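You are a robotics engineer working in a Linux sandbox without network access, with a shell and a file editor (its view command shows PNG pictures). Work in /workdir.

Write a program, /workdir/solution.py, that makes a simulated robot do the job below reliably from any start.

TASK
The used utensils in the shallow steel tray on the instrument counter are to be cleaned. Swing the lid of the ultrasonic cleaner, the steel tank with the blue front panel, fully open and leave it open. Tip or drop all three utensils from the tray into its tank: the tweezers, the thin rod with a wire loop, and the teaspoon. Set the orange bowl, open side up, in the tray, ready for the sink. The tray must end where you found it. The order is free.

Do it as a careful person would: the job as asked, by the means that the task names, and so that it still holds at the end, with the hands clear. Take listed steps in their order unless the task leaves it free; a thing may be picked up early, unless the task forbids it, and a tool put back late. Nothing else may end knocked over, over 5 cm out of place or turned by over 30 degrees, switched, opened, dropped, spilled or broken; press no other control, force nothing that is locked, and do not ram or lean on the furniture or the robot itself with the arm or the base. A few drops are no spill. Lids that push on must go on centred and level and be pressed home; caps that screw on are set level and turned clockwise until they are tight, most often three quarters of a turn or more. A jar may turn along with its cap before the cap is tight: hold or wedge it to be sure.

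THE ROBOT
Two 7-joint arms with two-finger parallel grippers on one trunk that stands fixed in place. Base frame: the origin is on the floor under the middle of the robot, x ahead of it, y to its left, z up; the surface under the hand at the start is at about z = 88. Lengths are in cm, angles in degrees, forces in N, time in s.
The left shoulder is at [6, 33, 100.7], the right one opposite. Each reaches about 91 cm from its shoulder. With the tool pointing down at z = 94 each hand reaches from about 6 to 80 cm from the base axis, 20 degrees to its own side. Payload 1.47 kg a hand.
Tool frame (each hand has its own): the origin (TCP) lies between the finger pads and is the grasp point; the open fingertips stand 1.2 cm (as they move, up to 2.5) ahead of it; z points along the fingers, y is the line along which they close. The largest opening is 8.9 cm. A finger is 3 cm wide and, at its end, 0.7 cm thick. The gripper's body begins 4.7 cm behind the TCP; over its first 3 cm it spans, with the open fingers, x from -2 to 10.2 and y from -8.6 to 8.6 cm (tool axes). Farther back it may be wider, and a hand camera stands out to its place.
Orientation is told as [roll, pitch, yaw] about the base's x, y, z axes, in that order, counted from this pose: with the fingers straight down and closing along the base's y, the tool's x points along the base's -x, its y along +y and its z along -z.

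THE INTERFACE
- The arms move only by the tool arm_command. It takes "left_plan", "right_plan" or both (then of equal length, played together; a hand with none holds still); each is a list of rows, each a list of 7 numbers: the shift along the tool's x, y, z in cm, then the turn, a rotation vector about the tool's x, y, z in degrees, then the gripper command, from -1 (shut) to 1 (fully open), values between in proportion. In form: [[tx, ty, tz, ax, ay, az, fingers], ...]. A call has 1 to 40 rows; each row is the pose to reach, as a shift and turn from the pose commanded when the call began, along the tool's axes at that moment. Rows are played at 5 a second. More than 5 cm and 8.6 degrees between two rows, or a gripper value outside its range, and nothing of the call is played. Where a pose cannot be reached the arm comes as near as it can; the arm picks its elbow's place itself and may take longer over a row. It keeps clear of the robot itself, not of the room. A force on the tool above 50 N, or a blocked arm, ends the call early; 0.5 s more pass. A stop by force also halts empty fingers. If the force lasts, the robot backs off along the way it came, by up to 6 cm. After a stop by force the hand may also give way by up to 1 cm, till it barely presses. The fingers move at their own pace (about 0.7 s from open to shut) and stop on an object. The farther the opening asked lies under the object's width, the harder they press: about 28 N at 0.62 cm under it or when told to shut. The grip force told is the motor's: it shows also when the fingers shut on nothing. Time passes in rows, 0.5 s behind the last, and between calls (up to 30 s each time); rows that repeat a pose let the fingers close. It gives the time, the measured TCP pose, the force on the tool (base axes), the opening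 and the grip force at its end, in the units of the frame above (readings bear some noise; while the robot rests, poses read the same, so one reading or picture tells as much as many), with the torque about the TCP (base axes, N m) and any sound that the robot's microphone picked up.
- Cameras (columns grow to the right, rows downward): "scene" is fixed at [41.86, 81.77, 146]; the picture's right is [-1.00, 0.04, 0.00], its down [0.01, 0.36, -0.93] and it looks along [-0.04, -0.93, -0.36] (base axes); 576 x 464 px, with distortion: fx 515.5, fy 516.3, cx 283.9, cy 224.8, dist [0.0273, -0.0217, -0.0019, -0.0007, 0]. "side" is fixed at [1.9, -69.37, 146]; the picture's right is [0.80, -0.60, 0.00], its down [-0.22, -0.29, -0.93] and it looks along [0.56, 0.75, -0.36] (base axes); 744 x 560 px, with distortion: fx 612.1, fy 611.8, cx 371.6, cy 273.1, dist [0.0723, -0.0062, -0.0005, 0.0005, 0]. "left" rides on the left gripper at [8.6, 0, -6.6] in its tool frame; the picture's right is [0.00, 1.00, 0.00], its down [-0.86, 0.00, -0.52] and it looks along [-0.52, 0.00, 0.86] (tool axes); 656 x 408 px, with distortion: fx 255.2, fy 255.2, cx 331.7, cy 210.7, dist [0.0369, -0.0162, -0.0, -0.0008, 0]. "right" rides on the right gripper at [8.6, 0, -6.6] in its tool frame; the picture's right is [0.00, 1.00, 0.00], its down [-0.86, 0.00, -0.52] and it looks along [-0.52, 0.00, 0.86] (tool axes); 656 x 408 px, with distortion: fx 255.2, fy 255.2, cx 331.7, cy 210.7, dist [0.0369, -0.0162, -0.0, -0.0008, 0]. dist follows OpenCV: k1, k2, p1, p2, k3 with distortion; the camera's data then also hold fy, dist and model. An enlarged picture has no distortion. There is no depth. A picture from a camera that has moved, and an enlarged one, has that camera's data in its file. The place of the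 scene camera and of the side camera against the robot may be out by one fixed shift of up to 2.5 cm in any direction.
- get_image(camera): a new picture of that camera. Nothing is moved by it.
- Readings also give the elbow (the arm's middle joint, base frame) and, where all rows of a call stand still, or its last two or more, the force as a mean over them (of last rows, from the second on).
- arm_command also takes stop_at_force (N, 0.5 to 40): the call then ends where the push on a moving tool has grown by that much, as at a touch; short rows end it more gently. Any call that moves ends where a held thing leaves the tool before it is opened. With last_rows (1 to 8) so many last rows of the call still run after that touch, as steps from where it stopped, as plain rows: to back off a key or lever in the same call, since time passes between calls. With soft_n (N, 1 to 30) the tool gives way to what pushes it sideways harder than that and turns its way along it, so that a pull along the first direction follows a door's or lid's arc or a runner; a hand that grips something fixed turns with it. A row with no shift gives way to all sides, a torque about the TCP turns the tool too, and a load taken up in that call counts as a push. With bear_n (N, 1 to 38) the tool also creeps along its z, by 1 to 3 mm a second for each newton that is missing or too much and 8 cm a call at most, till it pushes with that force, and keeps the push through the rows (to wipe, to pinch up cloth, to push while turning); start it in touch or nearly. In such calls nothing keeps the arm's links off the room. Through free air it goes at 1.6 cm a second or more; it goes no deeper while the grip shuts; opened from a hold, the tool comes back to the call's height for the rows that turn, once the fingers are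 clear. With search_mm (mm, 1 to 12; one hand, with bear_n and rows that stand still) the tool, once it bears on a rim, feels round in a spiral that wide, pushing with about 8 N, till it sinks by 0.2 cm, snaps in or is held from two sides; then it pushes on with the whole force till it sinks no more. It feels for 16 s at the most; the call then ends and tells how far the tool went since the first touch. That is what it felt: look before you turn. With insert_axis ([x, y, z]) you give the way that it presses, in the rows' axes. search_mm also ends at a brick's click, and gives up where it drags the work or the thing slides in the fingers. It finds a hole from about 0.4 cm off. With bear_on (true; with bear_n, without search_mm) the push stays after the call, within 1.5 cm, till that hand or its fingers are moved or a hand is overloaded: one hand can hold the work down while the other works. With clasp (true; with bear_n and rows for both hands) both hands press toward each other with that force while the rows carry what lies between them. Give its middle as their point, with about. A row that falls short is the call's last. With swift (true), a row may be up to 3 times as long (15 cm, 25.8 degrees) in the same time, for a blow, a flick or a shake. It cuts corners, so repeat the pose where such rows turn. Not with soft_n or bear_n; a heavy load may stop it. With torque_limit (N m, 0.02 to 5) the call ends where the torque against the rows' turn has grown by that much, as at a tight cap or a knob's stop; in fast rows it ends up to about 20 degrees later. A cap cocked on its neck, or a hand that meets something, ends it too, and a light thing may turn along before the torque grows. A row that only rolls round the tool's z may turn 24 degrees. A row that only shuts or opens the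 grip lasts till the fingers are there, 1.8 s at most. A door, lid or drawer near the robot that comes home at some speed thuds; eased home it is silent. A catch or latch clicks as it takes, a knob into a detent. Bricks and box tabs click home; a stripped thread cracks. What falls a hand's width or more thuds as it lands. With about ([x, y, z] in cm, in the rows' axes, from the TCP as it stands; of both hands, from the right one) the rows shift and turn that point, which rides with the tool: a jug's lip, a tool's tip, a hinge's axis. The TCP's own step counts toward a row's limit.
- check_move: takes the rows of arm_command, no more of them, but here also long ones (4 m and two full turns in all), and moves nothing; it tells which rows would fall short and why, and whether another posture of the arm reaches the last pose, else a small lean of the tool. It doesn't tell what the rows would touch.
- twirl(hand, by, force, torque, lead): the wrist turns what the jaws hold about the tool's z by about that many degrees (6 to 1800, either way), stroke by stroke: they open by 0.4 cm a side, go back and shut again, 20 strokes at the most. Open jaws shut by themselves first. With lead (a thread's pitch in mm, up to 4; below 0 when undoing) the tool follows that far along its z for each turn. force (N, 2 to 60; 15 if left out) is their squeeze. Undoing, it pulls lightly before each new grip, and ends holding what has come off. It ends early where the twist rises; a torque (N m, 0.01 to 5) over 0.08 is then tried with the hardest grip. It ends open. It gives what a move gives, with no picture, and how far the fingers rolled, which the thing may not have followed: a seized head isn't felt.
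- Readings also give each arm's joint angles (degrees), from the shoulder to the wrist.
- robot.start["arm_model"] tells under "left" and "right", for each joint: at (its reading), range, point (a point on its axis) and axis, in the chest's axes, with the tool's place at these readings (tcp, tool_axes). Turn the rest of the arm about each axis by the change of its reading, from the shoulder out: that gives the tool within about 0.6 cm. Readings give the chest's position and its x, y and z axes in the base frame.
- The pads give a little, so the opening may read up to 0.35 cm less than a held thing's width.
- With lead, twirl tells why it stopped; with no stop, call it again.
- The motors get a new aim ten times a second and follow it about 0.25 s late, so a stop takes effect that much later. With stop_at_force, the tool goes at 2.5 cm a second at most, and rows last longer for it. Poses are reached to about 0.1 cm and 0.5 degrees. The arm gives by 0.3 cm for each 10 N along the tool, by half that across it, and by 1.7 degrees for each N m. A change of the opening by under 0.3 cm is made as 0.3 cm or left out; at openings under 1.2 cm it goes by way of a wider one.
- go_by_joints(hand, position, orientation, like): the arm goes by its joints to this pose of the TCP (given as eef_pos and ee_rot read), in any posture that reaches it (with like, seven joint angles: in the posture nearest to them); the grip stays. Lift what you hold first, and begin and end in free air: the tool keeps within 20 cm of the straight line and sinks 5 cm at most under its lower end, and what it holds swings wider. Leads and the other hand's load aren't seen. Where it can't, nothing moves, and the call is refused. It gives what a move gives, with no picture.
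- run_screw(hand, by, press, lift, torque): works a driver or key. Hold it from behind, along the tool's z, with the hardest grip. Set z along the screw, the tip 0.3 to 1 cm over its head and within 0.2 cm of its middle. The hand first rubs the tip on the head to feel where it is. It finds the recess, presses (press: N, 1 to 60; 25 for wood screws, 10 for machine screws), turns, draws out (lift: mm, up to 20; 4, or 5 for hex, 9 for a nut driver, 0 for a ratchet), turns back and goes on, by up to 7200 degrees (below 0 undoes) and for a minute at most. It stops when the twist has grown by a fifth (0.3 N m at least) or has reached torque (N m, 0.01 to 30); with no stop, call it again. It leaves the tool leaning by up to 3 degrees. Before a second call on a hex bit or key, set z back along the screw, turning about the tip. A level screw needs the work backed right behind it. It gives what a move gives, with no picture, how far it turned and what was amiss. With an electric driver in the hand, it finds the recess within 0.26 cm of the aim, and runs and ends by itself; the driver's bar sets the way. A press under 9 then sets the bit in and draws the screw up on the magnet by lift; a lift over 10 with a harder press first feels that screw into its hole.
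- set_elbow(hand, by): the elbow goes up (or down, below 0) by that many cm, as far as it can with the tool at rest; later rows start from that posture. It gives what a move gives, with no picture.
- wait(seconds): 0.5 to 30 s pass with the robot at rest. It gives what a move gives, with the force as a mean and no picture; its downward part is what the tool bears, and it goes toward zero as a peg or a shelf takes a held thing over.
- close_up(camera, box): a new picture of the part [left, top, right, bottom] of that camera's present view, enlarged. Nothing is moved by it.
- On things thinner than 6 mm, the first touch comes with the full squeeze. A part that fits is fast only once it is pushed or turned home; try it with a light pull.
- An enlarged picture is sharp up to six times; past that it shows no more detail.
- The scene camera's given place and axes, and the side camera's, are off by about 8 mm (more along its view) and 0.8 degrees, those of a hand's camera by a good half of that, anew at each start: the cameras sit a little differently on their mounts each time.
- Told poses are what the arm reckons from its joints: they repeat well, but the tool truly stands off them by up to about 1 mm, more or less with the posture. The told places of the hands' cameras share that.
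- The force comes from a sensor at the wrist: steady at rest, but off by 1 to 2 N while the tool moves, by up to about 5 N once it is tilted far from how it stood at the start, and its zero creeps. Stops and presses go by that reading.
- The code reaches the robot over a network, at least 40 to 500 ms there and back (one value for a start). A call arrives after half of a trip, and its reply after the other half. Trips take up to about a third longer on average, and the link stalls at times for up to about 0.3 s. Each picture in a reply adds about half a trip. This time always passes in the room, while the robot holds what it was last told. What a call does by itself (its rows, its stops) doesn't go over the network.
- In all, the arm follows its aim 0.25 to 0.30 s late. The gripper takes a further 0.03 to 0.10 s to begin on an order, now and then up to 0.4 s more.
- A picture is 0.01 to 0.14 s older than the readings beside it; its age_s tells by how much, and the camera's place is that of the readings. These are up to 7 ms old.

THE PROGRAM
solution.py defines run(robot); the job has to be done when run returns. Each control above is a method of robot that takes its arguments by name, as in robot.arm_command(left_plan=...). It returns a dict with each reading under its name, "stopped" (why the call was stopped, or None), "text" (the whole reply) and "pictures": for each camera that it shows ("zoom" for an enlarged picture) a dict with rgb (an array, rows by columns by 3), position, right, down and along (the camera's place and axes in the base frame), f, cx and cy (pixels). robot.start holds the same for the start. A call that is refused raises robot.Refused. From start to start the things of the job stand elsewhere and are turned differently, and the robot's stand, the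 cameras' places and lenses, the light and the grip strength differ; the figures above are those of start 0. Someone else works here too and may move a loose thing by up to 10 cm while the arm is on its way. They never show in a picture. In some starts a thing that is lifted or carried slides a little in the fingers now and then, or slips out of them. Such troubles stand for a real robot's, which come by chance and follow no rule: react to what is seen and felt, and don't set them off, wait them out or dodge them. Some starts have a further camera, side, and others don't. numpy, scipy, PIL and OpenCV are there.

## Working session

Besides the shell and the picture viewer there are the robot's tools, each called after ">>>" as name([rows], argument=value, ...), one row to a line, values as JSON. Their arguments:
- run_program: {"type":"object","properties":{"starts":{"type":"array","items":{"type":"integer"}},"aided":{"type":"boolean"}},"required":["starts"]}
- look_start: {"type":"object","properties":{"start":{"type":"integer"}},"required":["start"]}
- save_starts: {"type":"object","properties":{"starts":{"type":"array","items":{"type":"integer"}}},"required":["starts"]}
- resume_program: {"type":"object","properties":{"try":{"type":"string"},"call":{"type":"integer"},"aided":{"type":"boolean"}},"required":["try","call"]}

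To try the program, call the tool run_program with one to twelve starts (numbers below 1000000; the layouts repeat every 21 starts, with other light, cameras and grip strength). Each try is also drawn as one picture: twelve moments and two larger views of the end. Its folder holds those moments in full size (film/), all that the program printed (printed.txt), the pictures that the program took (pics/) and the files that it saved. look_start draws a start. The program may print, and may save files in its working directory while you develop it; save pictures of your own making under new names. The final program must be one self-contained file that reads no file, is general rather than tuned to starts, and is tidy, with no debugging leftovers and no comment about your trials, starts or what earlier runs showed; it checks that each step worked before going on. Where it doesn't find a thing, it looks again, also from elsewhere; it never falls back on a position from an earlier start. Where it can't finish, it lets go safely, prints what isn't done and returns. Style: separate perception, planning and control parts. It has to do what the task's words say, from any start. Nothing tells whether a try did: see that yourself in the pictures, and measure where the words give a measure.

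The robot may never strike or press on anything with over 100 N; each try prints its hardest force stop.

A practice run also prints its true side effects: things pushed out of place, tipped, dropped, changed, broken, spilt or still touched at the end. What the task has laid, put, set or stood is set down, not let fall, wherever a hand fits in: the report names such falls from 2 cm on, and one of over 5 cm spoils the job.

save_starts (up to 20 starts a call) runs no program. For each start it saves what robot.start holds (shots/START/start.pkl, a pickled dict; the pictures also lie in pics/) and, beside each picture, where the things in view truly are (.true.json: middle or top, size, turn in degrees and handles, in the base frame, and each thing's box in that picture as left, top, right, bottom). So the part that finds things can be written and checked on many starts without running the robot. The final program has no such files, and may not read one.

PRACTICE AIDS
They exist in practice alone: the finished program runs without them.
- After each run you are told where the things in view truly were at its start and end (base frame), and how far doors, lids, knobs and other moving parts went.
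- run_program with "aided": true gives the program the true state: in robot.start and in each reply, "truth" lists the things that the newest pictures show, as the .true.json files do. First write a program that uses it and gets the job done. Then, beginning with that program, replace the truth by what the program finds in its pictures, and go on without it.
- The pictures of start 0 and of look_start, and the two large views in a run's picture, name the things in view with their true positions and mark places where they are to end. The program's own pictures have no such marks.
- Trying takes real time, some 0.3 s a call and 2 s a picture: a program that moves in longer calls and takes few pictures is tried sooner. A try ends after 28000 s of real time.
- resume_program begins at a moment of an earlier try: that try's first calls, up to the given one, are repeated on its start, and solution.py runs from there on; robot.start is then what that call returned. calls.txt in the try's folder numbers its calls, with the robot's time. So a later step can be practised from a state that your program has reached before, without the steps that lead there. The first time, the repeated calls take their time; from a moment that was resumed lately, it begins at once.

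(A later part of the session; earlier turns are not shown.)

```bash
cd /workdir; cat mk.sh; wc -l src/*; cat src/00_head.py src/10_geometry.py src/20_models.py
```

```text
cd /workdir; cat src/[0-6]*.py > solution.py
[ "$1" = final ] || { echo "TRUE_SPOON=0;DROP=${1:-0}" >> solution.py; cat src/dev_tail.py >> solution.py; }
python3 -m pyflakes solution.py 2>/dev/null; python3 -c "import solution"; rm -f log.txt
   12 src/00_head.py
  114 src/10_geometry.py
  177 src/20_models.py
  105 src/30_views.py
  205 src/32_patterns.py
   74 src/34_utensils.py
  116 src/36_bowl.py
  432 src/40_planning.py
   94 src/50_control.py
  514 src/60_job.py
   93 src/dev_tail.py
 1936 total
"""Open the ultrasonic cleaner, drop the three utensils into it, set the bowl in the tray."""

from collections import Counter
from contextlib import suppress
from functools import cached_property, lru_cache
from itertools import islice, product

import cv2
import numpy as np
from scipy import ndimage, optimize
from scipy.spatial.transform import Rotation

# ======================================================================================
# Geometry
# ======================================================================================

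UP = np.array([0.0, 0.0, 1.0])
TOOL_DOWN = np.diag([-1.0, 1.0, -1.0])


def turn(axis, degrees):
    return Rotation.from_rotvec(np.radians(degrees) * np.asarray(axis, float)).as_matrix()


def direction(degrees):
    return np.array([np.cos(np.radians(degrees)), np.sin(np.radians(degrees)), 0.0])


def bearing(vector):
    return float(np.degrees(np.arctan2(vector[1], vector[0])))


def wrap(degrees, period=360.0):
    return (degrees + period / 2) % period - period / 2


def norm(vector):
    return float(np.linalg.norm(vector))


class Pose:
    """A rigid frame: origin p and axes R (as columns)."""

    def __init__(self, p, R=np.eye(3)):
        self.p = np.array(p, float)
        self.R = np.array(R, float)

    @classmethod
    def upright(cls, x, y, z, yaw):
        return cls([x, y, z], turn(UP, yaw))

    @property
    def yaw(self):
        return bearing(self.R[:, 0])

    def out(self, points):
        """Points of this frame in its parent frame."""
        return np.asarray(points, float) @ self.R.T + self.p

    def into(self, points):
        """Points of the parent frame in this frame."""
        return (np.asarray(points, float) - self.p) @ self.R

    def __mul__(self, other):
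        return Pose(self.out(other.p), self.R @ other.R)

    def inverse(self):
        return Pose(-self.p @ self.R, self.R.T)

    def shifted(self, vector):
        return Pose(self.p + vector, self.R)

    def raised(self, height):
        return self.shifted(UP * height)

    def at_height(self, z):
        return self.raised(z - self.p[2])

    def backed(self, distance):
        return self.shifted(-distance * self.R[:, 2])

    def angle_to(self, other):
        return float(np.degrees(Rotation.from_matrix(self.R.T @ other.R).magnitude()))


class Solid:
    """A union of boxes (x0, x1, y0, y1, z0, z1) that share one frame."""

    def __init__(self, boxes, pose=Pose([0, 0, 0])):
        self.boxes = np.array(boxes, float).reshape(-1, 3, 2)
        self.pose = pose

    def distance(self, points):
        """Least signed distance of the points from the solid."""
        local = self.pose.into(points)[:, None, :]
        outside = np.maximum(self.boxes[:, :, 0] - local, local - self.boxes[:, :, 1])
        return float(np.min(np.linalg.norm(np.maximum(outside, 0), axis=2)
                            + np.minimum(outside.max(axis=2), 0)))

    def corners(self, margin=0.0):
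        """The eight corners of each box, grown by the margin."""
        return self.pose.out([list(product(*box + [-margin, margin])) for box in self.boxes])

    def edge_points(self, spacing):
        """Points along the edges of all boxes."""
        points = []
        for box in self.boxes:
            for axis in range(3):
                spans = list(box)
                spans[axis] = np.linspace(*box[axis], int(np.ptp(box[axis]) / spacing) + 2)
                points.append(np.stack(np.meshgrid(*spans), axis=-1).reshape(-1, 3))
        return self.pose.out(np.unique(np.vstack(points), axis=0))


def tool_axes(yaw, tilt=0.0, heading=0.0):
    """Tool axes: fingers down, turned by yaw, then tilted to point toward the heading."""
    return turn(direction(heading - 90), tilt) @ turn(UP, yaw) @ TOOL_DOWN


def split_axes(R):
    """Inverse of tool_axes: the yaw, and the tilt as a rotation vector in degrees."""
    tilt = np.degrees(np.arccos(np.clip(-R[2, 2], -1, 1)))
    axis = direction(bearing(R[:, 2]) - 90)
    return bearing((turn(axis, -tilt) @ R @ TOOL_DOWN)[:, 0]), axis * tilt


# ======================================================================================
# Shapes of the robot and of the things (cm)
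# ======================================================================================

COUNTER_Z = 88.0
HEADROOM_Z = 151.0           # wall cabinets hang over the rear of the counter ...
CABINET_X = 47.0             # ... from about here on
HANDS = ("left", "right")
SHOULDER = {"left": np.array([6.0, 33.0, 100.7]), "right": np.array([6.0, -33.0, 100.7])}
ARM_SPAN = 64.8              # shoulder to wrist centre, stretched
WRIST_BACK, WRIST_ASIDE = 24.7, 7.6
MAX_GAP = 8.88
PAD_HALF_WIDTH = 1.55
CAMERA_IN_TOOL = Pose([8.6, 0, -6.6], [[0, -0.856, -0.517], [1, 0, 0], [0, -0.517, 0.856]])


def other(hand):
    return "left" if hand == "right" else "right"


def fingertip(gap):
    """How far the fingertips stand ahead of the TCP."""
    return float(np.interp(gap, [0, 1.5, 3, 5, 7, MAX_GAP], [2.42, 2.46, 2.43, 2.22, 1.8, 1.2]))


def finger_boxes(gap):
    tip, inner = fingertip(gap), gap / 2
    one = [(-PAD_HALF_WIDTH, PAD_HALF_WIDTH, inner, inner + 0.72, tip - 4.0, tip),
           (-0.8, 0.8, inner, inner + 1.4, tip - 4.0, tip - 0.87)]
    return one + [(x0, x1, -y1, -y0, z0, z1) for x0, x1, y0, y1, z0, z1 in one]


def palm_boxes(gap):
    """The hand behind the fingers: linkage, housing, connector, camera and wrist."""
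    knuckle = float(np.interp(gap, [0, 1.5, 3, 5, MAX_GAP], [5.2, 6.0, 6.6, 7.4, 8.7]))
    joint = gap / 2 + 1.9
    return [(-1.5, 1.5, -joint, joint, -4.7, fingertip(gap) - 4.0),
            (-0.8, 0.8, -joint - 1.8, joint + 1.8, -4.7, -2.9),
            (-0.8, 0.8, -knuckle, knuckle, -8.0, -3.9),
            (-2.9, 2.9, -5.1, 5.1, -9.0, -4.7),
            (-3.9, 3.9, -5.1, 5.1, -16.0, -9.0),
            (-6.1, -3.5, -1.8, 1.8, -12.2, -7.8),
            (7.0, 11.0, -1.5, 1.5, -10.0, -6.0),
            (3.0, 8.0, -0.6, 0.6, -12.8, -8.0),
            (-4.0, 4.0, -5.6, 5.6, -20.0, -16.0),
            (-4.5, 4.5, -4.5, 4.5, -30.0, -20.0)]


@lru_cache(maxsize=None)
def finger_points(gap):
    return Solid(finger_boxes(gap)).edge_points(0.5)


@lru_cache(maxsize=None)
def palm_points(gap):
    return Solid(palm_boxes(gap)).edge_points(2.5)


def hand_points(gap):
    return np.vstack([Solid(finger_boxes(gap)).edge_points(2.0), palm_points(gap)])


def hand_solid(pose, gap):
    return Solid(finger_boxes(gap) + palm_boxes(gap), pose)


class Cleaner:
    """Frame on the counter under its middle; x points from the front panel to the hinge."""

    HALF_DEPTH, HALF_WIDTH, HEIGHT = 8.3, 13.3, 18.0
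    HINGE = (8.5, 0.0, 18.6)
    OPEN_ANGLE = 100.0
    LID = (-16.5, -0.5, -13.0, 13.0, -0.4, 0.2)      # in the lid's frame, which sits on the hinge
    KNOB = np.array([-13.5, 0.0, 2.1])
    KNOB_RADIUS = 1.4
    WALL = 1.3
    TANK_FLOOR = 9.5

    def __init__(self, pose, lid_angle=0.0):
        self.pose = pose
        self.lid_angle = lid_angle

    def lid_frame(self, angle):
        return self.pose * Pose(self.HINGE, turn([0, 1, 0], angle))

    def lid(self, angle=None):
        (x, _, z), r = self.KNOB, self.KNOB_RADIUS
        return Solid([self.LID, (x - r, x + r, -r, r, 0.2, z + 0.4)],
                     self.lid_frame(self.lid_angle if angle is None else angle))

    def holds(self, point):
        x, y, _ = np.abs(self.pose.into(point))
        return x < self.HALF_DEPTH - self.WALL and y < self.HALF_WIDTH - self.WALL

    def rim_bears(self, point):
        """Whether a utensil with its middle there could lie on the tank's rim, clear of the lid."""
        x, y, _ = self.pose.into(point)
        return x < self.HALF_DEPTH - 3 and -4.5 < max(-x - self.HALF_DEPTH, abs(y) - self.HALF_WIDTH) < 2.0

    def body(self):
        d, w, h, t = self.HALF_DEPTH, self.HALF_WIDTH, self.HEIGHT, self.WALL
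        dial, button = (-d - 2.2, -d, 6.6, 9.4, 3.6, 6.4), (-d - 0.6, -d, -10.1, -7.9, 3.9, 6.1)
        return Solid([(-d, d, -w, w, 0, self.TANK_FLOOR), dial, button,
                      (-d, t - d, -w, w, 0, h), (d - t, d, -w, w, 0, h),
                      (-d, d, -w, t - w, 0, h), (-d, d, w - t, w, 0, h)], self.pose)


class Tray:
    """Frame on the counter under its middle; x runs along its length."""

    HALF_LENGTH, HALF_WIDTH, HEIGHT, FLOOR, WALL = 10.0, 6.5, 2.5, 0.4, 0.3

    def __init__(self, pose):
        self.pose = pose

    def walls(self):
        l, w, h, t = self.HALF_LENGTH, self.HALF_WIDTH, self.HEIGHT, self.WALL
        return Solid([(-l, l, -w, t - w, 0, h), (-l, l, w - t, w, 0, h),
                      (-l, t - l, -w, w, 0, h), (l - t, l, -w, w, 0, h)], self.pose)

    def holds(self, point, margin=0.0):
        x, y, _ = np.abs(self.pose.into(point))
        return x < self.HALF_LENGTH - margin and y < self.HALF_WIDTH - margin

    def is_near(self, other):
        return norm(self.pose.p - other.pose.p) < 2.0 and abs(wrap(self.pose.yaw - other.pose.yaw, 180)) < 8

    def level(self, point):
        """The height of what a thing at that place rests on: the tray's floor or the counter."""
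        return COUNTER_Z + self.FLOOR * self.holds(point)


class Bowl:
    """Frame under the middle of its foot."""

    RADIUS, HEIGHT = 5.72, 5.3
    PROFILE = [(RADIUS, 5.22), (5.4, 3.8), (4.8, 2.0), (4.0, 0.7), (2.9, 0.0)]      # radius, height

    def __init__(self, pose):
        self.pose = pose
        self.tilt = float(np.degrees(np.arccos(min(pose.R[2, 2], 1.0))))

    def solid(self):
        r, h = self.RADIUS, self.HEIGHT
        return Solid([(-r * a, r * a, -r * b, r * b, 0, h)
                      for a, b in ((1, 0.4), (0.9, 0.7), (0.7, 0.9), (0.4, 1))], self.pose)


class Utensil:
    """Frame under its middle; x runs along it. Parts are (from, to, width, top, height to pinch at)."""

    PARTS = {"tweezers": [(-4.8, -2.0, 0.7, 0.8, 0.65), (-2.0, 4.8, 1.0, 0.8, 0.65)],
             "rod": [(-6.0, -3.0, 0.5, 0.4, 0.3), (-3.0, 3.0, 0.6, 0.6, 0.3), (3.0, 6.0, 0.5, 0.4, 0.3)],
             "teaspoon": [(-7.0, -4.5, 0.8, 0.4, 0.2), (-4.5, -3.0, 0.75, 0.65, 0.45), (-3.0, -1.5, 0.65, 1.0, 0.7),
                          (-1.5, 0.0, 0.6, 1.3, 1.0), (0.0, 2.0, 0.5, 1.4, 1.2), (2.0, 7.0, 2.9, 1.4, 0.9)]}
    HOLDS = {"tweezers": (0.0, -1.0, 1.0, -2.0, 2.0, -3.0, 3.0),
             "rod": (0.0, -1.0, 1.0, -1.8, 1.8, -2.5, 2.5),
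             "teaspoon": (0.1, -0.5, -1.3, -2.8)}

    def __init__(self, kind, pose):
        self.kind = kind
        self.pose = pose

    def solid(self):
        return Solid([(a, b, -w / 2, w / 2, 0, top) for a, b, w, top, _ in self.PARTS[self.kind]], self.pose)

    def contact(self, along):
        """Width and height of the place that the pads meet when they shut there."""
        return max((w, height) for a, b, w, _, height in self.PARTS[self.kind]
                   if a < along + PAD_HALF_WIDTH and b > along - PAD_HALF_WIDTH)

    def height(self, along):
        return max(top for a, b, _, top, _ in self.PARTS[self.kind] if a <= along <= b)

    def coincides(self, other):
        along, aside, _ = np.abs(self.pose.into(other.pose.p))
        return along < 5 and aside < 0.6 and abs(wrap(self.pose.yaw - other.pose.yaw, 180)) < 12
```

```bash
cd /workdir; cat src/30_views.py src/32_patterns.py
```

```text
# ======================================================================================
# Perception
# ======================================================================================

class View:
    """A hand camera's picture, freed of distortion. The mount corrects the camera's told place."""

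    def __init__(self, picture, tool, gap, mount=Pose([0, 0, 0])):
        self.tool, self.gap = tool, gap
        self.told = Pose(picture["position"], np.column_stack([picture[k] for k in ("right", "down", "along")]))
        self.camera = self.told * mount
        self.lens = np.array([[picture["f"], 0, picture["cx"]],
                              [0, picture.get("fy", picture["f"]), picture["cy"]], [0, 0, 1]])
        self.size = picture["rgb"].shape[1::-1]
        columns, rows = cv2.initUndistortRectifyMap(self.lens, np.array(picture.get("dist", np.zeros(5))),
                                                    None, self.lens, self.size, cv2.CV_32FC1)
        self.rgb = cv2.remap(picture["rgb"], columns, rows, cv2.INTER_CUBIC,
                             borderMode=cv2.BORDER_REPLICATE).astype(np.float32)
        cast = np.median((self.rgb[::4, ::4] + 5) / (self.rgb[::4, ::4, 1:2] + 5), axis=(0, 1))
        self.tint = np.clip(cast, 0.8, 1.25)

    def pixels(self, local):
        """Columns and rows of points in the camera's frame."""
        return (local[..., :2] / np.maximum(local[..., 2:], 0.1)) @ self.lens[:2, :2] + self.lens[:2, 2]

    def project(self, points):
        return self.pixels(self.camera.into(points))

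    def on_level(self, pixel, z):
        """Where the ray through a pixel meets the level z."""
        ray = self.camera.R @ np.linalg.solve(self.lens, [*pixel, 1.0])
        return self.camera.p + ray * (z - self.camera.p[2]) / ray[2]

    def blank_out(self, solid):
        """Takes what the solid covers out of the free part of the picture."""
        for corners in solid.corners(0.2):
            cv2.fillConvexPoly(self.free, cv2.convexHull(self.project(corners).astype(np.int32)), 0)

    @cached_property
    def free(self):
        """1 where the picture shows the room, 0 on the hand's own fingers and along the border."""
        self.free = np.pad(np.ones(np.subtract(self.size[::-1], 4), np.float32), 2)
        self.blank_out(Solid(finger_boxes(self.gap) + palm_boxes(self.gap)[:3], self.tool))
        return self.free


def sample(image, pixels):
    """Interpolated values of an image at (column, row) places; 0 outside."""
    grid = np.asarray(pixels, np.float32)
    values = cv2.remap(image, grid.reshape(-1, grid.shape[-2], 2), None, cv2.INTER_LINEAR)
    return values.reshape(grid.shape[:-1] + image.shape[2:])


# ---- How a camera truly sits on its hand, told by the outline of the open fingers ----

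# Edges of one open finger in the tool frame; the finger lies to the same side of each.
FINGER_EDGES = [((-1.5, 4.44, -2.0), (-1.5, 4.44, 0.7)),
                ((-1.0, 4.44, 1.2), (1.0, 4.44, 1.2)),
                ((1.55, 4.7, 1.2), (1.55, 5.05, 1.2)),
                ((1.55, 5.16, 1.0), (1.55, 5.16, 0.2)),
                ((0.8, 5.84, 0.0), (0.8, 5.84, -2.0))]
MOUNT_SPREAD = np.array([0.3, 0.3, 0.6, 0.4, 0.4, 0.4])      # cm and degrees


def mount_pose(values):
    return Pose(values[:3], turn(values[3:], 1.0))


def finger_outline(view):
    """Points on the fingers' outline in the told camera frame, and outward normals in the picture."""
    to_camera = view.told.inverse() * view.tool
    points, normals = [], []
    for (start, end), side in product(FINGER_EDGES, (1, -1)):
        line = to_camera.out(np.linspace(start, end, 10) * [1, side, 1])
        across, down = np.ptp(view.pixels(line), axis=0) * np.sign(np.diff(view.pixels(line[[0, -1]]), axis=0)[0])
        points.append(line)
        normals += [side * np.array([down, -across]) / np.hypot(across, down)] * len(line)
    return np.vstack(points), np.array(normals)


def find_mount(views):
    """The correction of a hand camera's told place, from its pictures with the fingers wide open."""
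    points, normals = finger_outline(views[0])
    pixels = views[0].pixels
    greys = [cv2.GaussianBlur(view.rgb.mean(axis=2), (0, 0), 0.8) for view in views]
    shifts = np.array(list(product(np.arange(-1.2, 1.21, 0.15), np.arange(-1.2, 1.21, 0.15), np.arange(-2.1, 2.11, 0.15))))
    places = pixels(points - shifts[:, None])
    contrast = sum(np.clip(np.log((sample(grey, places + 3 * normals) + 8) / (sample(grey, places - 3 * normals) + 8)),
                           -0.7, 0.7) for grey in greys)
    values = np.append(shifts[contrast.mean(axis=1).argmax()], np.zeros(3))
    for reach in (5.0, 2.5):
        steps = np.linspace(-reach, reach, 41)
        places = pixels(mount_pose(values).into(points))
        across = places + steps[:, None, None] * normals
        rises = np.array([sample(grey, across + normals) - sample(grey, across - normals) for grey in greys])
        found, weight = steps[rises.argmax(axis=1)], np.clip(rises.max(axis=1) / 20, 0, 1)

        def misfit(trial):
            moved = np.sum((pixels(mount_pose(trial).into(points)) - places) * normals, axis=1)
            return np.append(weight * (moved - found), 2 * trial / MOUNT_SPREAD)

        values = optimize.least_squares(misfit, values, loss="soft_l1", f_scale=1.0).x
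    find_mount.debug = (values, found, weight)
    return mount_pose(values)


# ---- Matching patterns of edges and colour -------------------------------------------

def edge_directions(slope, valid, over_grain, least):
    """Slopes as complex numbers of doubled angle, of length up to 1 where they stand out of the grain."""
    grain = max(over_grain * np.median(np.abs(slope[valid])), least) if valid.any() else 1.0
    return valid * slope ** 2 / (np.abs(slope) ** 2 + grain ** 2)


def no_paint(rgb):
    return np.zeros(rgb.shape[:2], np.float32)


def dark_paint(rgb):
    """How much darker each place is than its surroundings."""
    light = np.log(rgb.mean(axis=2) + 8)
    return np.clip((ndimage.median_filter(light[::3, ::3], 13).repeat(3, 0).repeat(3, 1)
                    [:light.shape[0], :light.shape[1]] - light) / 0.5, 0, 1)


def blue_paint(rgb):
    return np.clip((rgb[..., 2] - rgb[..., 0]) / (rgb.mean(axis=2) + 10) / 0.25 - 0.6, 0, 1)


def brass_paint(rgb):
    """How much yellower each place is than its surroundings."""
    yellow = (rgb[..., 0] - rgb[..., 2]) / (rgb.mean(axis=2) + 15)
    around = ndimage.median_filter(yellow[::4, ::4], 9).repeat(4, 0).repeat(4, 1)
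    return np.clip((yellow - around[:yellow.shape[0], :yellow.shape[1]] - 0.04) / 0.2, 0, 1)


def steel_paint(rgb):
    """Sharp edges that run in all directions at once, as on polished curved steel, and narrow light stripes."""
    light = np.log(rgb.mean(axis=2) + 15)
    down, across = np.gradient(light - ndimage.gaussian_filter(light, 2.0))
    edges = edge_directions(across + 1j * down, np.ones(light.shape, bool) & (rgb.max(axis=2) > 0), 4.0, 0.02)
    glitter = ndimage.gaussian_filter(np.abs(edges), 2.5) - np.abs(ndimage.gaussian_filter(edges, 2.5))
    return 0.65 * np.clip(2.5 * glitter, 0, 1) + 0.35 * np.clip((light - ndimage.grey_opening(light, 11)) / 0.25, 0, 1)


class TopView:
    """A picture redrawn as a level at height z would look from above, as edge and paint features."""

    def __init__(self, view, middle, reach, z, cell, paint=no_paint):
        self.eye, self.z, self.cell = view.camera.p, z, cell
        self.corner = np.asarray(middle[:2], float) - reach
        x, y = np.meshgrid(*(low + np.arange(0, 2 * r, cell)
                             for low, r in zip(self.corner, np.broadcast_to(reach, 2))))
        pixels = view.project(np.dstack([x, y, np.full_like(x, z)]))
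        self.free = cv2.erode(sample(view.free, pixels), np.ones((5, 5))) > 0.99
        self.rgb = cv2.GaussianBlur(sample(view.rgb, pixels), (0, 0), 0.7)
        down, across = np.gradient(np.log(self.rgb.mean(axis=2) + 15))
        edges = edge_directions(across + 1j * down, self.free, 2.5, 0.008)
        self.features = np.dstack([edges.real, edges.imag, paint(self.rgb) * self.free,
                                   self.free]).astype(np.float32)

    def read(self, points):
        """Features at the places where the points appear."""
        on_level = self.eye + (points - self.eye) * (self.z - self.eye[2]) / (points[..., 2:] - self.eye[2])
        return sample(self.features, (on_level[..., :2] - self.corner) / self.cell)


class Pattern:
    """Points of a thing with what is expected there: an edge across a normal, or paint."""

    def __init__(self, points, edges, paints):
        self.points, self.edges, self.paints = points, edges, paints

    @classmethod
    def outline(cls, line, weight=1.0, spacing=0.25):
        """An edge along a line given by its corners."""
        line = np.array(line, float)
        run = np.append(0, np.cumsum(np.linalg.norm(np.diff(line, axis=0), axis=1)))
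        stops = np.linspace(0, run[-1], int(run[-1] / spacing) + 2)
        points = np.column_stack([np.interp(stops, run, values) for values in line.T])
        along = np.diff(points, axis=0) @ [1, 1j, 0]
        edges = -(along / np.abs(along)) ** 2 * weight / len(along)
        return cls((points[1:] + points[:-1]) / 2, edges, np.zeros(len(along)))

    @classmethod
    def painted(cls, points, weight):
        points = np.reshape(points, (-1, 3))
        return cls(points, np.zeros(len(points), complex), np.full(len(points), weight / len(points)))

    def __add__(self, other):
        return Pattern(np.vstack([self.points, other.points]), np.append(self.edges, other.edges),
                       np.append(self.paints, other.paints))

    def weights(self, yaw):
        edges = self.edges * np.exp(2j * np.radians(yaw))
        return np.column_stack([edges.real, edges.imag, self.paints])

    def score(self, tops, pose, hidden=0.3):
        """Agreement with the pictures. That share of the pattern may be hidden without lowering it."""
        features = sum(top.read(pose.out(self.points)) for top in tops)
        seen = max(features[:, 3].mean(), (1 - hidden) * min(len(tops), 2))
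        return float(np.sum(features[:, :3] * self.weights(pose.yaw)) / seen)

    def search(self, tops, z, yaws, allowed=None, count=1):
        """The best few poses of the pattern, standing at height z, in top views of one grid."""
        grid = tops[0]
        total = sum(top.features for top in tops)
        features = total[..., :3] / np.maximum(total[..., 3:], min(len(tops), 2))
        half = int(np.linalg.norm(self.points[:, :2], axis=1).max() / grid.cell) + 2
        best, best_yaw = np.full(grid.free.shape, -np.inf), np.zeros(grid.free.shape)
        features = cv2.copyMakeBorder(features, *[half] * 4, cv2.BORDER_CONSTANT)
        for yaw in yaws:
            columns, rows = np.rint((self.points @ turn(UP, yaw).T)[:, :2] / grid.cell + half).astype(int).T
            kernel = np.zeros((2 * half + 1, 2 * half + 1, 3), np.float32)
            np.add.at(kernel, (rows, columns), self.weights(yaw))
            scores = cv2.matchTemplate(features, kernel, cv2.TM_CCORR)
            best_yaw[scores > best] = yaw
            best = np.maximum(best, scores)
        rows, columns = np.nonzero(best == ndimage.maximum_filter(best, 7))
        poses = (Pose.upright(*grid.corner + grid.cell * np.array([columns[i], rows[i]]), z,
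                              best_yaw[rows[i], columns[i]]) for i in np.argsort(-best[rows, columns]))
        return list(islice(filter(allowed, poses), count))

    def refine(self, tops, pose, hidden=0.3):
        """The best pose nearby, and its score."""
        size = np.linalg.norm(self.points[:, :2], axis=1).max()

        def posed(step):
            return Pose.upright(*pose.p[:2] + step[:2], pose.p[2], pose.yaw + np.degrees(step[2] / size))

        result = optimize.minimize(lambda step: -self.score(tops, posed(step), hidden), np.zeros(3), method="Nelder-Mead",
                                   options={"initial_simplex": np.vstack([np.zeros(3), 1.5 * tops[0].cell * np.eye(3)]),
                                            "xatol": 0.01, "fatol": 1e-3})
        return posed(result.x), -result.fun


def ring(radius, z, count=32):
    angles = np.linspace(0, 2 * np.pi, count + 1)
    return np.column_stack([radius * np.cos(angles), radius * np.sin(angles), np.full(count + 1, z)])


def rounded_box(half_x, half_y, radius, z):
    quarter = ring(radius, 0, 16)
    corners = [quarter[4 * i:4 * i + 5] + [sx * (half_x - radius), sy * (half_y - radius), z]
               for i, (sx, sy) in enumerate(((1, 1), (-1, 1), (-1, -1), (1, -1)))]
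    return np.vstack(corners + [corners[0][:1]])


# ---- The cleaner and the tray --------------------------------------------------------

WORK_MIDDLE, WORK_REACH = np.array([50.0, 0.0]), np.array([32.0, 45.0])
KNOB_TOP, LID_TOP = 21.0, 18.8
KNOB_AHEAD = 5.0             # of the cleaner's middle

KNOB_PATTERN = (Pattern.painted([ring(r, KNOB_TOP - 0.2, 12) for r in (0.3, 0.7, 1.05)], 0.6)
                + Pattern.painted(ring(2.6, KNOB_TOP - 1), -0.6)
                + Pattern.outline(ring(Cleaner.KNOB_RADIUS, KNOB_TOP - 0.2), 0.4))
LID_PATTERN = (Pattern.outline(rounded_box(8.0, 13.0, 1.5, LID_TOP) + [KNOB_AHEAD - 0.1, 0, 0], spacing=0.5)
               + Pattern.painted([(KNOB_AHEAD - Cleaner.HALF_DEPTH, y, z)
                                  for y in range(-11, 12) for z in (2.5, 5.0, 7.5)], 0.5))
MOUTH_PATTERN = (Pattern.outline(rounded_box(6.9, 11.8, 2.0, Cleaner.HEIGHT), 0.6)
                 + Pattern.outline(rounded_box(8.2, 13.1, 0.3, Cleaner.HEIGHT), 0.4))
TRAY_PATTERN = (Pattern.outline(rounded_box(9.7, 6.25, 1.2, Tray.HEIGHT), 0.7)
                + Pattern.outline(rounded_box(9.35, 5.85, 0.9, Tray.FLOOR + 0.1), 0.3))


def find_cleaner(views):
    """The shut cleaner: a dark knob on the lid's level with the lid's edges and the blue panel around it."""
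    knob_tops = [TopView(view, WORK_MIDDLE, WORK_REACH, COUNTER_Z + KNOB_TOP - 0.2, 0.25, dark_paint) for view in views]
    best, best_score = None, 1.05
    find_cleaner.debug = (0, 0)
    for knob in KNOB_PATTERN.search(knob_tops, COUNTER_Z, [0], count=3):
        knob, knob_score = KNOB_PATTERN.refine(knob_tops, knob)
        tops = [TopView(view, knob.p, 25, COUNTER_Z + LID_TOP, 0.25, blue_paint) for view in views]
        yaw = max(range(0, 360, 2), key=lambda a: LID_PATTERN.score(tops, Pose(knob.p, turn(UP, a))))
        lid, lid_score = LID_PATTERN.refine(tops, Pose(knob.p, turn(UP, yaw)))
        find_cleaner.debug = max(find_cleaner.debug, (knob_score, lid_score), key=sum)
        if knob_score > 0.55 and knob_score + lid_score > best_score:
            best, best_score = Cleaner(Pose(knob.p + KNOB_AHEAD * lid.R[:, 0], lid.R)), knob_score + lid_score
    return best


def find_knob(view, cleaner):
    """The cleaner, placed anew by a near picture of its knob; None if the knob isn't about there."""
    expected = cleaner.pose.out([-KNOB_AHEAD, 0, 0])
    tops = [TopView(view, expected, 7, COUNTER_Z + KNOB_TOP - 0.2, 0.2, dark_paint)]
    knob, score = KNOB_PATTERN.refine(tops, KNOB_PATTERN.search(tops, COUNTER_Z, [0])[0])
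    find_knob.debug = score
    return Cleaner(cleaner.pose.shifted(knob.p - expected)) if score > 0.65 else None


def find_tray(views, known=None):
    """The tray, anywhere on the counter or about where it is known to have been."""
    middle, reach = (known.pose.p, 22) if known else (WORK_MIDDLE, WORK_REACH)
    tops = [TopView(view, middle, reach, COUNTER_Z + Tray.HEIGHT, 0.25) for view in views]
    found = [TRAY_PATTERN.refine(tops, pose) for pose in TRAY_PATTERN.search(tops, COUNTER_Z, range(0, 180, 3), count=3)]
    pose, score = max(found, key=lambda pair: pair[1] + (0.08 if known and norm(pair[0].p - known.pose.p) < 0.8 else 0))
    find_tray.debug = sorted([round(s, 2) for _, s in found])[::-1]
    return Tray(pose) if score > 0.5 else None


def find_tank(views, cleaner):
    """The open cleaner: where it was, unless its mouth clearly shows elsewhere."""
    tops = [TopView(view, cleaner.pose.p, 24, COUNTER_Z + Cleaner.HEIGHT, 0.25) for view in views]
    score = MOUTH_PATTERN.refine(tops, cleaner.pose)[1]
    yaws = cleaner.pose.yaw + np.arange(-30, 31, 3)
    pose, best = MOUTH_PATTERN.refine(tops, MOUTH_PATTERN.search(tops, COUNTER_Z, yaws)[0])
    find_tank.debug = (score, best, norm(pose.p - cleaner.pose.p))
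    return Cleaner(pose if best > max(0.5, score + 0.25) else cleaner.pose, Cleaner.OPEN_ANGLE)
```

```bash
cd /workdir; cat src/34_utensils.py src/36_bowl.py src/50_control.py
```

```text
# ---- The utensils --------------------------------------------------------------------

def mirrored(line):
    return np.array(line, float) * [1, -1, 1]


def both_sides(line, weight):
    return Pattern.outline(line, weight / 2, 0.15) + Pattern.outline(mirrored(line), weight / 2, 0.15)


def stripes(line, weight):
    points = Pattern.outline(line, spacing=0.15).points
    return Pattern.painted([points, mirrored(points)], weight)


def utensil_patterns():
    blade = [(-4.8, 0.1, 0.4), (-1.0, 0.38, 0.4), (4.8, 0.42, 0.4)]
    tweezers = (stripes(blade, 0.75) + stripes([(-4.8, 0.8, 0.4), (4.8, 1.15, 0.4)], -0.5)
                + stripes([(5.2, 0.3, 0.4), (6.2, 0.3, 0.4)], -0.1) + stripes([(-5.2, 0, 0.4), (-6.2, 0, 0.4)], -0.1)
                + both_sides(np.add(blade, [0, 0.12, 0]), 0.4))
    rod = (stripes([(-2.9, 0.12, 0.35), (2.9, 0.12, 0.35)], 0.55) + stripes([(-5.0, 0.7, 0.3), (5.0, 0.7, 0.3)], -0.5)
           + both_sides([(-3.0, 0.3, 0.3), (3.0, 0.3, 0.3)], 0.15))
    for end in (-1, 1):
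        rod += (both_sides([(3.1 * end, 0.12, 0.3), (5.2 * end, 0.12, 0.3)], 0.08)
                + stripes([(3.3 * end, 0.35, 0.3), (5.0 * end, 0.35, 0.3)], -0.08)
                + Pattern.outline(ring(0.4, 0.3, 12) + [5.6 * end, 0, 0], 0.1, 0.15))
    handle = [(-6.9, 0.38, 0.15), (-4.5, 0.4, 0.3), (-2.5, 0.34, 0.65), (-0.6, 0.26, 1.05), (1.8, 0.2, 1.3)]
    scoop = [ring(size, 0) * [2.4, 1.38, 0] + [4.6, 0, 1.05] for size in (0.4, 0.7, 1.0, 1.3)]
    teaspoon = (stripes(np.multiply(handle, [1, 0.7, 1]), 0.55) + stripes(np.add(handle, [0, 0.35, 0]), -0.35)
                + stripes([(-7.6, 0.25, 0.15), (-9.0, 0.25, 0.15)], -0.15)
                + Pattern.outline(ring(0.35, 0.15, 12)[3:10] + [-6.7, 0, 0], 0.1, 0.1)
                + Pattern.outline(scoop[2], 0.4, 0.15) + Pattern.painted(scoop[:3], 0.7) + Pattern.painted(scoop[3], -0.15))
    return {"tweezers": tweezers, "rod": rod, "teaspoon": teaspoon}


UTENSIL_PATTERNS = utensil_patterns()
UTENSIL_LEVEL = {"tweezers": 0.4, "rod": 0.3, "teaspoon": 0.9}
UTENSIL_PAINT = {"tweezers": brass_paint, "rod": brass_paint, "teaspoon": steel_paint}
UTENSIL_SCORE = {"tweezers": 0.56, "rod": 0.52, "teaspoon": 0.66}      # the least that counts as a find


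def utensil_candidates(kind, views, middle, reach, z, yaws, allowed):
    """Likely poses of a utensil that lies on the level z, each with how well it fits (from 1 on: found)."""
    pattern = UTENSIL_PATTERNS[kind]
    tops = [TopView(view, middle, reach, z + UTENSIL_LEVEL[kind], 0.1, UTENSIL_PAINT[kind]) for view in views]
    found = (pattern.refine(tops, pose, 0.0) for pose in pattern.search(tops, z, yaws, allowed, count=6))
    return sorted(((score / UTENSIL_SCORE[kind], Utensil(kind, pose)) for pose, score in found),
                  key=lambda pair: -pair[0])


def find_utensils(kinds, views, middle, reach, level, allowed, phantoms=()):
    """At most one utensil of each kind, no two in the same place. level(point) is what they lie on."""
    candidates = []
    for kind in kinds:
        yaws = range(0, 180 if kind == "rod" else 360, 4)
        candidates += utensil_candidates(kind, views, middle, reach, level(middle), yaws, lambda pose: allowed(pose.p))
    found = []
    find_utensils.debug = [max([0] + [f for f, u in candidates if u.kind == kind]) for kind in kinds]
    for fit, utensil in sorted(candidates, key=lambda pair: -pair[0]):
        if (fit >= 1 and all(utensil.kind != known.kind and not utensil.coincides(known) for known in found)
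                and not any(utensil.kind == phantom.kind and utensil.coincides(phantom) for phantom in phantoms)):
            found.append(Utensil(utensil.kind, utensil.pose.at_height(level(utensil.pose.p))))
    return found


def follow_utensil(view, utensil):
    """A better estimate of a utensil by a near picture; None if it is no longer there."""
    pose = utensil.pose
    found = utensil_candidates(utensil.kind, [view], pose.p, 10, pose.p[2], pose.yaw + np.arange(-6, 7, 2),
                               lambda near: norm(near.p - pose.p) < 1.2)
    follow_utensil.debug = found[0][0] if found else 0
    return found[0][1] if found and found[0][0] > 0.85 else None


# ---- The bowl ------------------------------------------------------------------------

COMPASS = ring(1.0, 0, 48)[:-1, :2]
BOWL_POINTS = np.vstack([ring(radius, height, 48) for radius, height in Bowl.PROFILE])
BOWL_MISFIT = 0.45           # the most that its outline may be off, on average


def orange_patches(view):
    """Outlines (pixels) of the plump, strongly orange patches in a picture, without their reflections."""
    red, green, blue = np.moveaxis(cv2.GaussianBlur(view.rgb, (0, 0), 0.8) / view.tint, 2, 0)
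    strength = (red - blue) / (red + 8) * (green > 0.3 * red) * (green < 0.92 * red)
    labels, count = ndimage.label(ndimage.binary_opening(strength > 0.42, np.ones((5, 5))))
    outlines = []
    for patch in (labels == label for label in range(1, count + 1)):
        if patch.sum() > 300:
            patch = ndimage.binary_fill_holes(patch & (strength > 0.68 * np.median(strength[patch])))
            depth = ndimage.distance_transform_edt(np.pad(patch, 1))[1:-1, 1:-1]
            radius = 0.3 * depth.max()
            plump = patch & (ndimage.distance_transform_edt(depth <= radius) <= radius + 1)
            contours = cv2.findContours(plump.astype(np.uint8), cv2.RETR_EXTERNAL, cv2.CHAIN_APPROX_NONE)[0]
            outlines += [contour[:, 0].astype(float) for contour in contours if cv2.contourArea(contour) > 300]
    return outlines


class Silhouette:
    """How far an orange patch reaches in each direction of the picture in which it isn't cut off."""

    def __init__(self, view, patch):
        extremes = patch[(patch @ COMPASS.T).argmax(axis=0)]
        seen = sample(view.free, extremes + 4 * COMPASS) > 0.99
        self.view, self.ways = view, COMPASS[seen]
        self.extents = np.sum(extremes * COMPASS, axis=1)[seen] + 0.5
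        self.place = view.on_level(patch.mean(axis=0), COUNTER_Z + Bowl.HEIGHT)

    def misfit(self, pose):
        """By how much (cm) the outline of a bowl at that pose is off."""
        scale = norm(pose.p - self.view.camera.p) / self.view.lens[0, 0]
        return scale * ((self.view.project(pose.out(BOWL_POINTS)) @ self.ways.T).max(axis=0) - self.extents)


def fit_bowl(silhouettes, start, tilting=False):
    """The pose near start that fits best, and its misfit. Unless tilting, only x and y change."""
    def posed(step):
        step = np.pad(step, (0, 5 - len(step)))
        return Pose(start.p + step[:3], turn([*step[3:], 0], 10.0) @ start.R)

    fit = optimize.least_squares(lambda step: np.concatenate([s.misfit(posed(step)) for s in silhouettes]),
                                 np.zeros(5 if tilting else 2), loss="soft_l1", f_scale=0.1)
    return posed(fit.x), float(np.mean(np.abs(fit.fun)))


def bowl_silhouette(view, like):
    """The patch that looks most like a bowl with that height and tilt: misfit, pose and silhouette."""
    fits = [(np.inf, None, None)]
    for silhouette in (Silhouette(view, patch) for patch in orange_patches(view)):
        if len(silhouette.ways) > len(COMPASS) / 2 and np.all(np.abs(silhouette.place[:2] - WORK_MIDDLE) < WORK_REACH):
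            pose, misfit = fit_bowl([silhouette], Pose([*silhouette.place[:2], like.p[2]], like.R))
            fits.append((misfit, pose, silhouette))
    return min(fits, key=lambda fit: fit[0])


def follow_bowl(view, bowl):
    """The bowl's place by one picture, given its height and tilt."""
    misfit, pose, _ = bowl_silhouette(view, bowl.pose)
    return Bowl(pose) if misfit < BOWL_MISFIT else None


def find_bowl(views, tray):
    """The bowl by pictures from two or more places. It counts as tilted only if it clearly is."""
    fits = sorted((bowl_silhouette(view, Pose([0, 0, COUNTER_Z])) for view in views), key=lambda fit: fit[0])
    fits = [fit for fit in fits if fit[0] < min(1.0, 2 * fits[0][0] + 0.15) and norm(fit[1].p - fits[0][1].p) < 4]
    if not fits:
        return None
    start, silhouettes = fits[0][1], [fit[2] for fit in fits]
    pose, misfit = fit_bowl(silhouettes, start.at_height(tray.level(start.p)))
    if len(fits) > 1:
        tilted, tilted_misfit = fit_bowl(silhouettes, pose, tilting=True)
        find_bowl.debug = (misfit, tilted_misfit, Bowl(tilted).tilt)
        if Bowl(tilted).tilt > 8 and tilted_misfit < 0.6 * misfit:
            pose, misfit = tilted, tilted_misfit
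    return Bowl(pose) if misfit < BOWL_MISFIT else None


# ---- Taking pictures -----------------------------------------------------------------

class Eyes:
    """The two hand cameras."""

    def __init__(self, robot, arms):
        self.robot, self.arms = robot, arms
        self.mounts = {hand: Pose([0, 0, 0]) for hand in HANDS}

    def view(self, hand, picture):
        return View(picture, self.arms.pose(hand), self.arms.gap(hand), self.mounts[hand])

    def look(self, hand):
        return self.view(hand, self.robot.get_image(camera=hand)["pictures"][hand])

    def look_closely(self, hand, points):
        """An enlarged picture of the part of the view that holds the points."""
        start = self.robot.start["pictures"][hand]
        local = (self.arms.pose(hand) * CAMERA_IN_TOOL * self.mounts[hand]).into(points)
        pixels = start["f"] * local[:, :2] / np.maximum(local[:, 2:], 1.0) + [start["cx"], start["cy"]]
        size = np.array(start["rgb"].shape[1::-1])
        low = np.clip(pixels.min(axis=0) - 10, 0, size - 60)
        high = np.clip(pixels.max(axis=0) + 10, low + 60, size)
        reply = self.robot.close_up(camera=hand, box=[int(value) for value in (*low, *high)])
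        return self.view(hand, reply["pictures"]["zoom"])

    def calibrate(self, hand, views):
        """Learns the camera's mount from views with wide open fingers, and corrects those views."""
        self.mounts[hand] = find_mount(views)
        for view in views:
            view.camera = view.told * self.mounts[hand]
# ======================================================================================
# Control
# ======================================================================================

class Trouble(Exception):
    """A step did not work out; the job looks again and tries anew."""


class Dropped(Trouble):
    """A held thing has left the fingers."""


class Arms:
    """Moves the hands through poses given in the base frame, and keeps the newest readings."""

    MAX_ROWS = 40

    def __init__(self, robot):
        self.robot = robot
        self.readings = dict(robot.start)
        self.asked_gap = {hand: self.gap(hand) for hand in HANDS}

    def pose(self, hand):
        R = Rotation.from_euler("xyz", self.readings[hand + "_ee_rot"], degrees=True).as_matrix()
        return Pose(self.readings[hand + "_eef_pos"], R @ TOOL_DOWN)

    def gap(self, hand):
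        return self.readings[hand + "_finger_gap"]

    def wrist_is_wound_up(self, hand):
        joints = self.readings[hand + "_joint angles"]
        return abs(joints[4]) > 100 or joints[5] < 0

    def _rows(self, hand, poses):
        start = self.pose(hand).inverse()
        fingers = float(np.clip(2 * self.asked_gap[hand] / MAX_GAP - 1, -1, 1))
        steps = [start * pose for pose in poses]
        return [[*step.p.tolist(), *Rotation.from_matrix(step.R).as_rotvec(degrees=True).tolist(), fingers]
                for step in steps]

    def _call(self, control, **arguments):
        try:
            self.readings = control(**arguments)
        except self.robot.Refused as refusal:
            raise Trouble(f"a move was refused: {refusal}") from refusal
        stopped = self.readings["stopped"]
        if stopped and "left the tool" in stopped:
            raise Dropped("the held thing slipped out of the fingers")
        return stopped

    def _check_arrival(self, hand, goal):
        pose = self.pose(hand)
        if norm(pose.p - goal.p) > 1.0 or pose.angle_to(goal) > 4.0:
            raise Trouble(f"the {hand} hand fell short of a pose")

    def _play(self, hand, poses, **options):
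        """Plays one pose a row; returns why it was stopped, or None."""
        for first in range(0, len(poses), self.MAX_ROWS):
            part = poses[first:first + self.MAX_ROWS]
            stopped = self._call(self.robot.arm_command, **{hand + "_plan": self._rows(hand, part)}, **options)
            if stopped:
                return stopped
            self._check_arrival(hand, part[-1])
        return None

    def swing(self, hand, goal, joints):
        """Goes by the joints, so as to end in a known posture."""
        angles = Rotation.from_matrix(goal.R @ TOOL_DOWN).as_euler("xyz", degrees=True)
        self._call(self.robot.go_by_joints, hand=hand, position=goal.p.tolist(),
                   orientation=angles.tolist(), like=joints)
        self._check_arrival(hand, goal)

    def move(self, hand, route, step=3.5):
        stopped = self._play(hand, densify(hand, self.pose(hand), route, step, 8.0))
        if stopped:
            raise Trouble(f"a move was stopped: {stopped}")

    def feel(self, hand, route, force, step=0.5):
        """Follows the route gently; tells whether a touch ended it."""
        return self._play(hand, densify(hand, self.pose(hand), route, step, 6.0), stop_at_force=force) is not None

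    def grip(self, hand, gap):
        """Sets the opening with the hand at rest; returns the opening reached."""
        self.asked_gap[hand] = gap
        self._play(hand, [self.pose(hand)] * 2)
        return self.gap(hand)

    def load(self, hand):
        """The downward force on the hand at rest."""
        self._call(self.robot.wait, seconds=0.5)
        return -self.readings[hand + "_ft_force"][2]

    def holding(self, hand):
        return self.asked_gap[hand] == 0 and self.gap(hand) > 0.15
```

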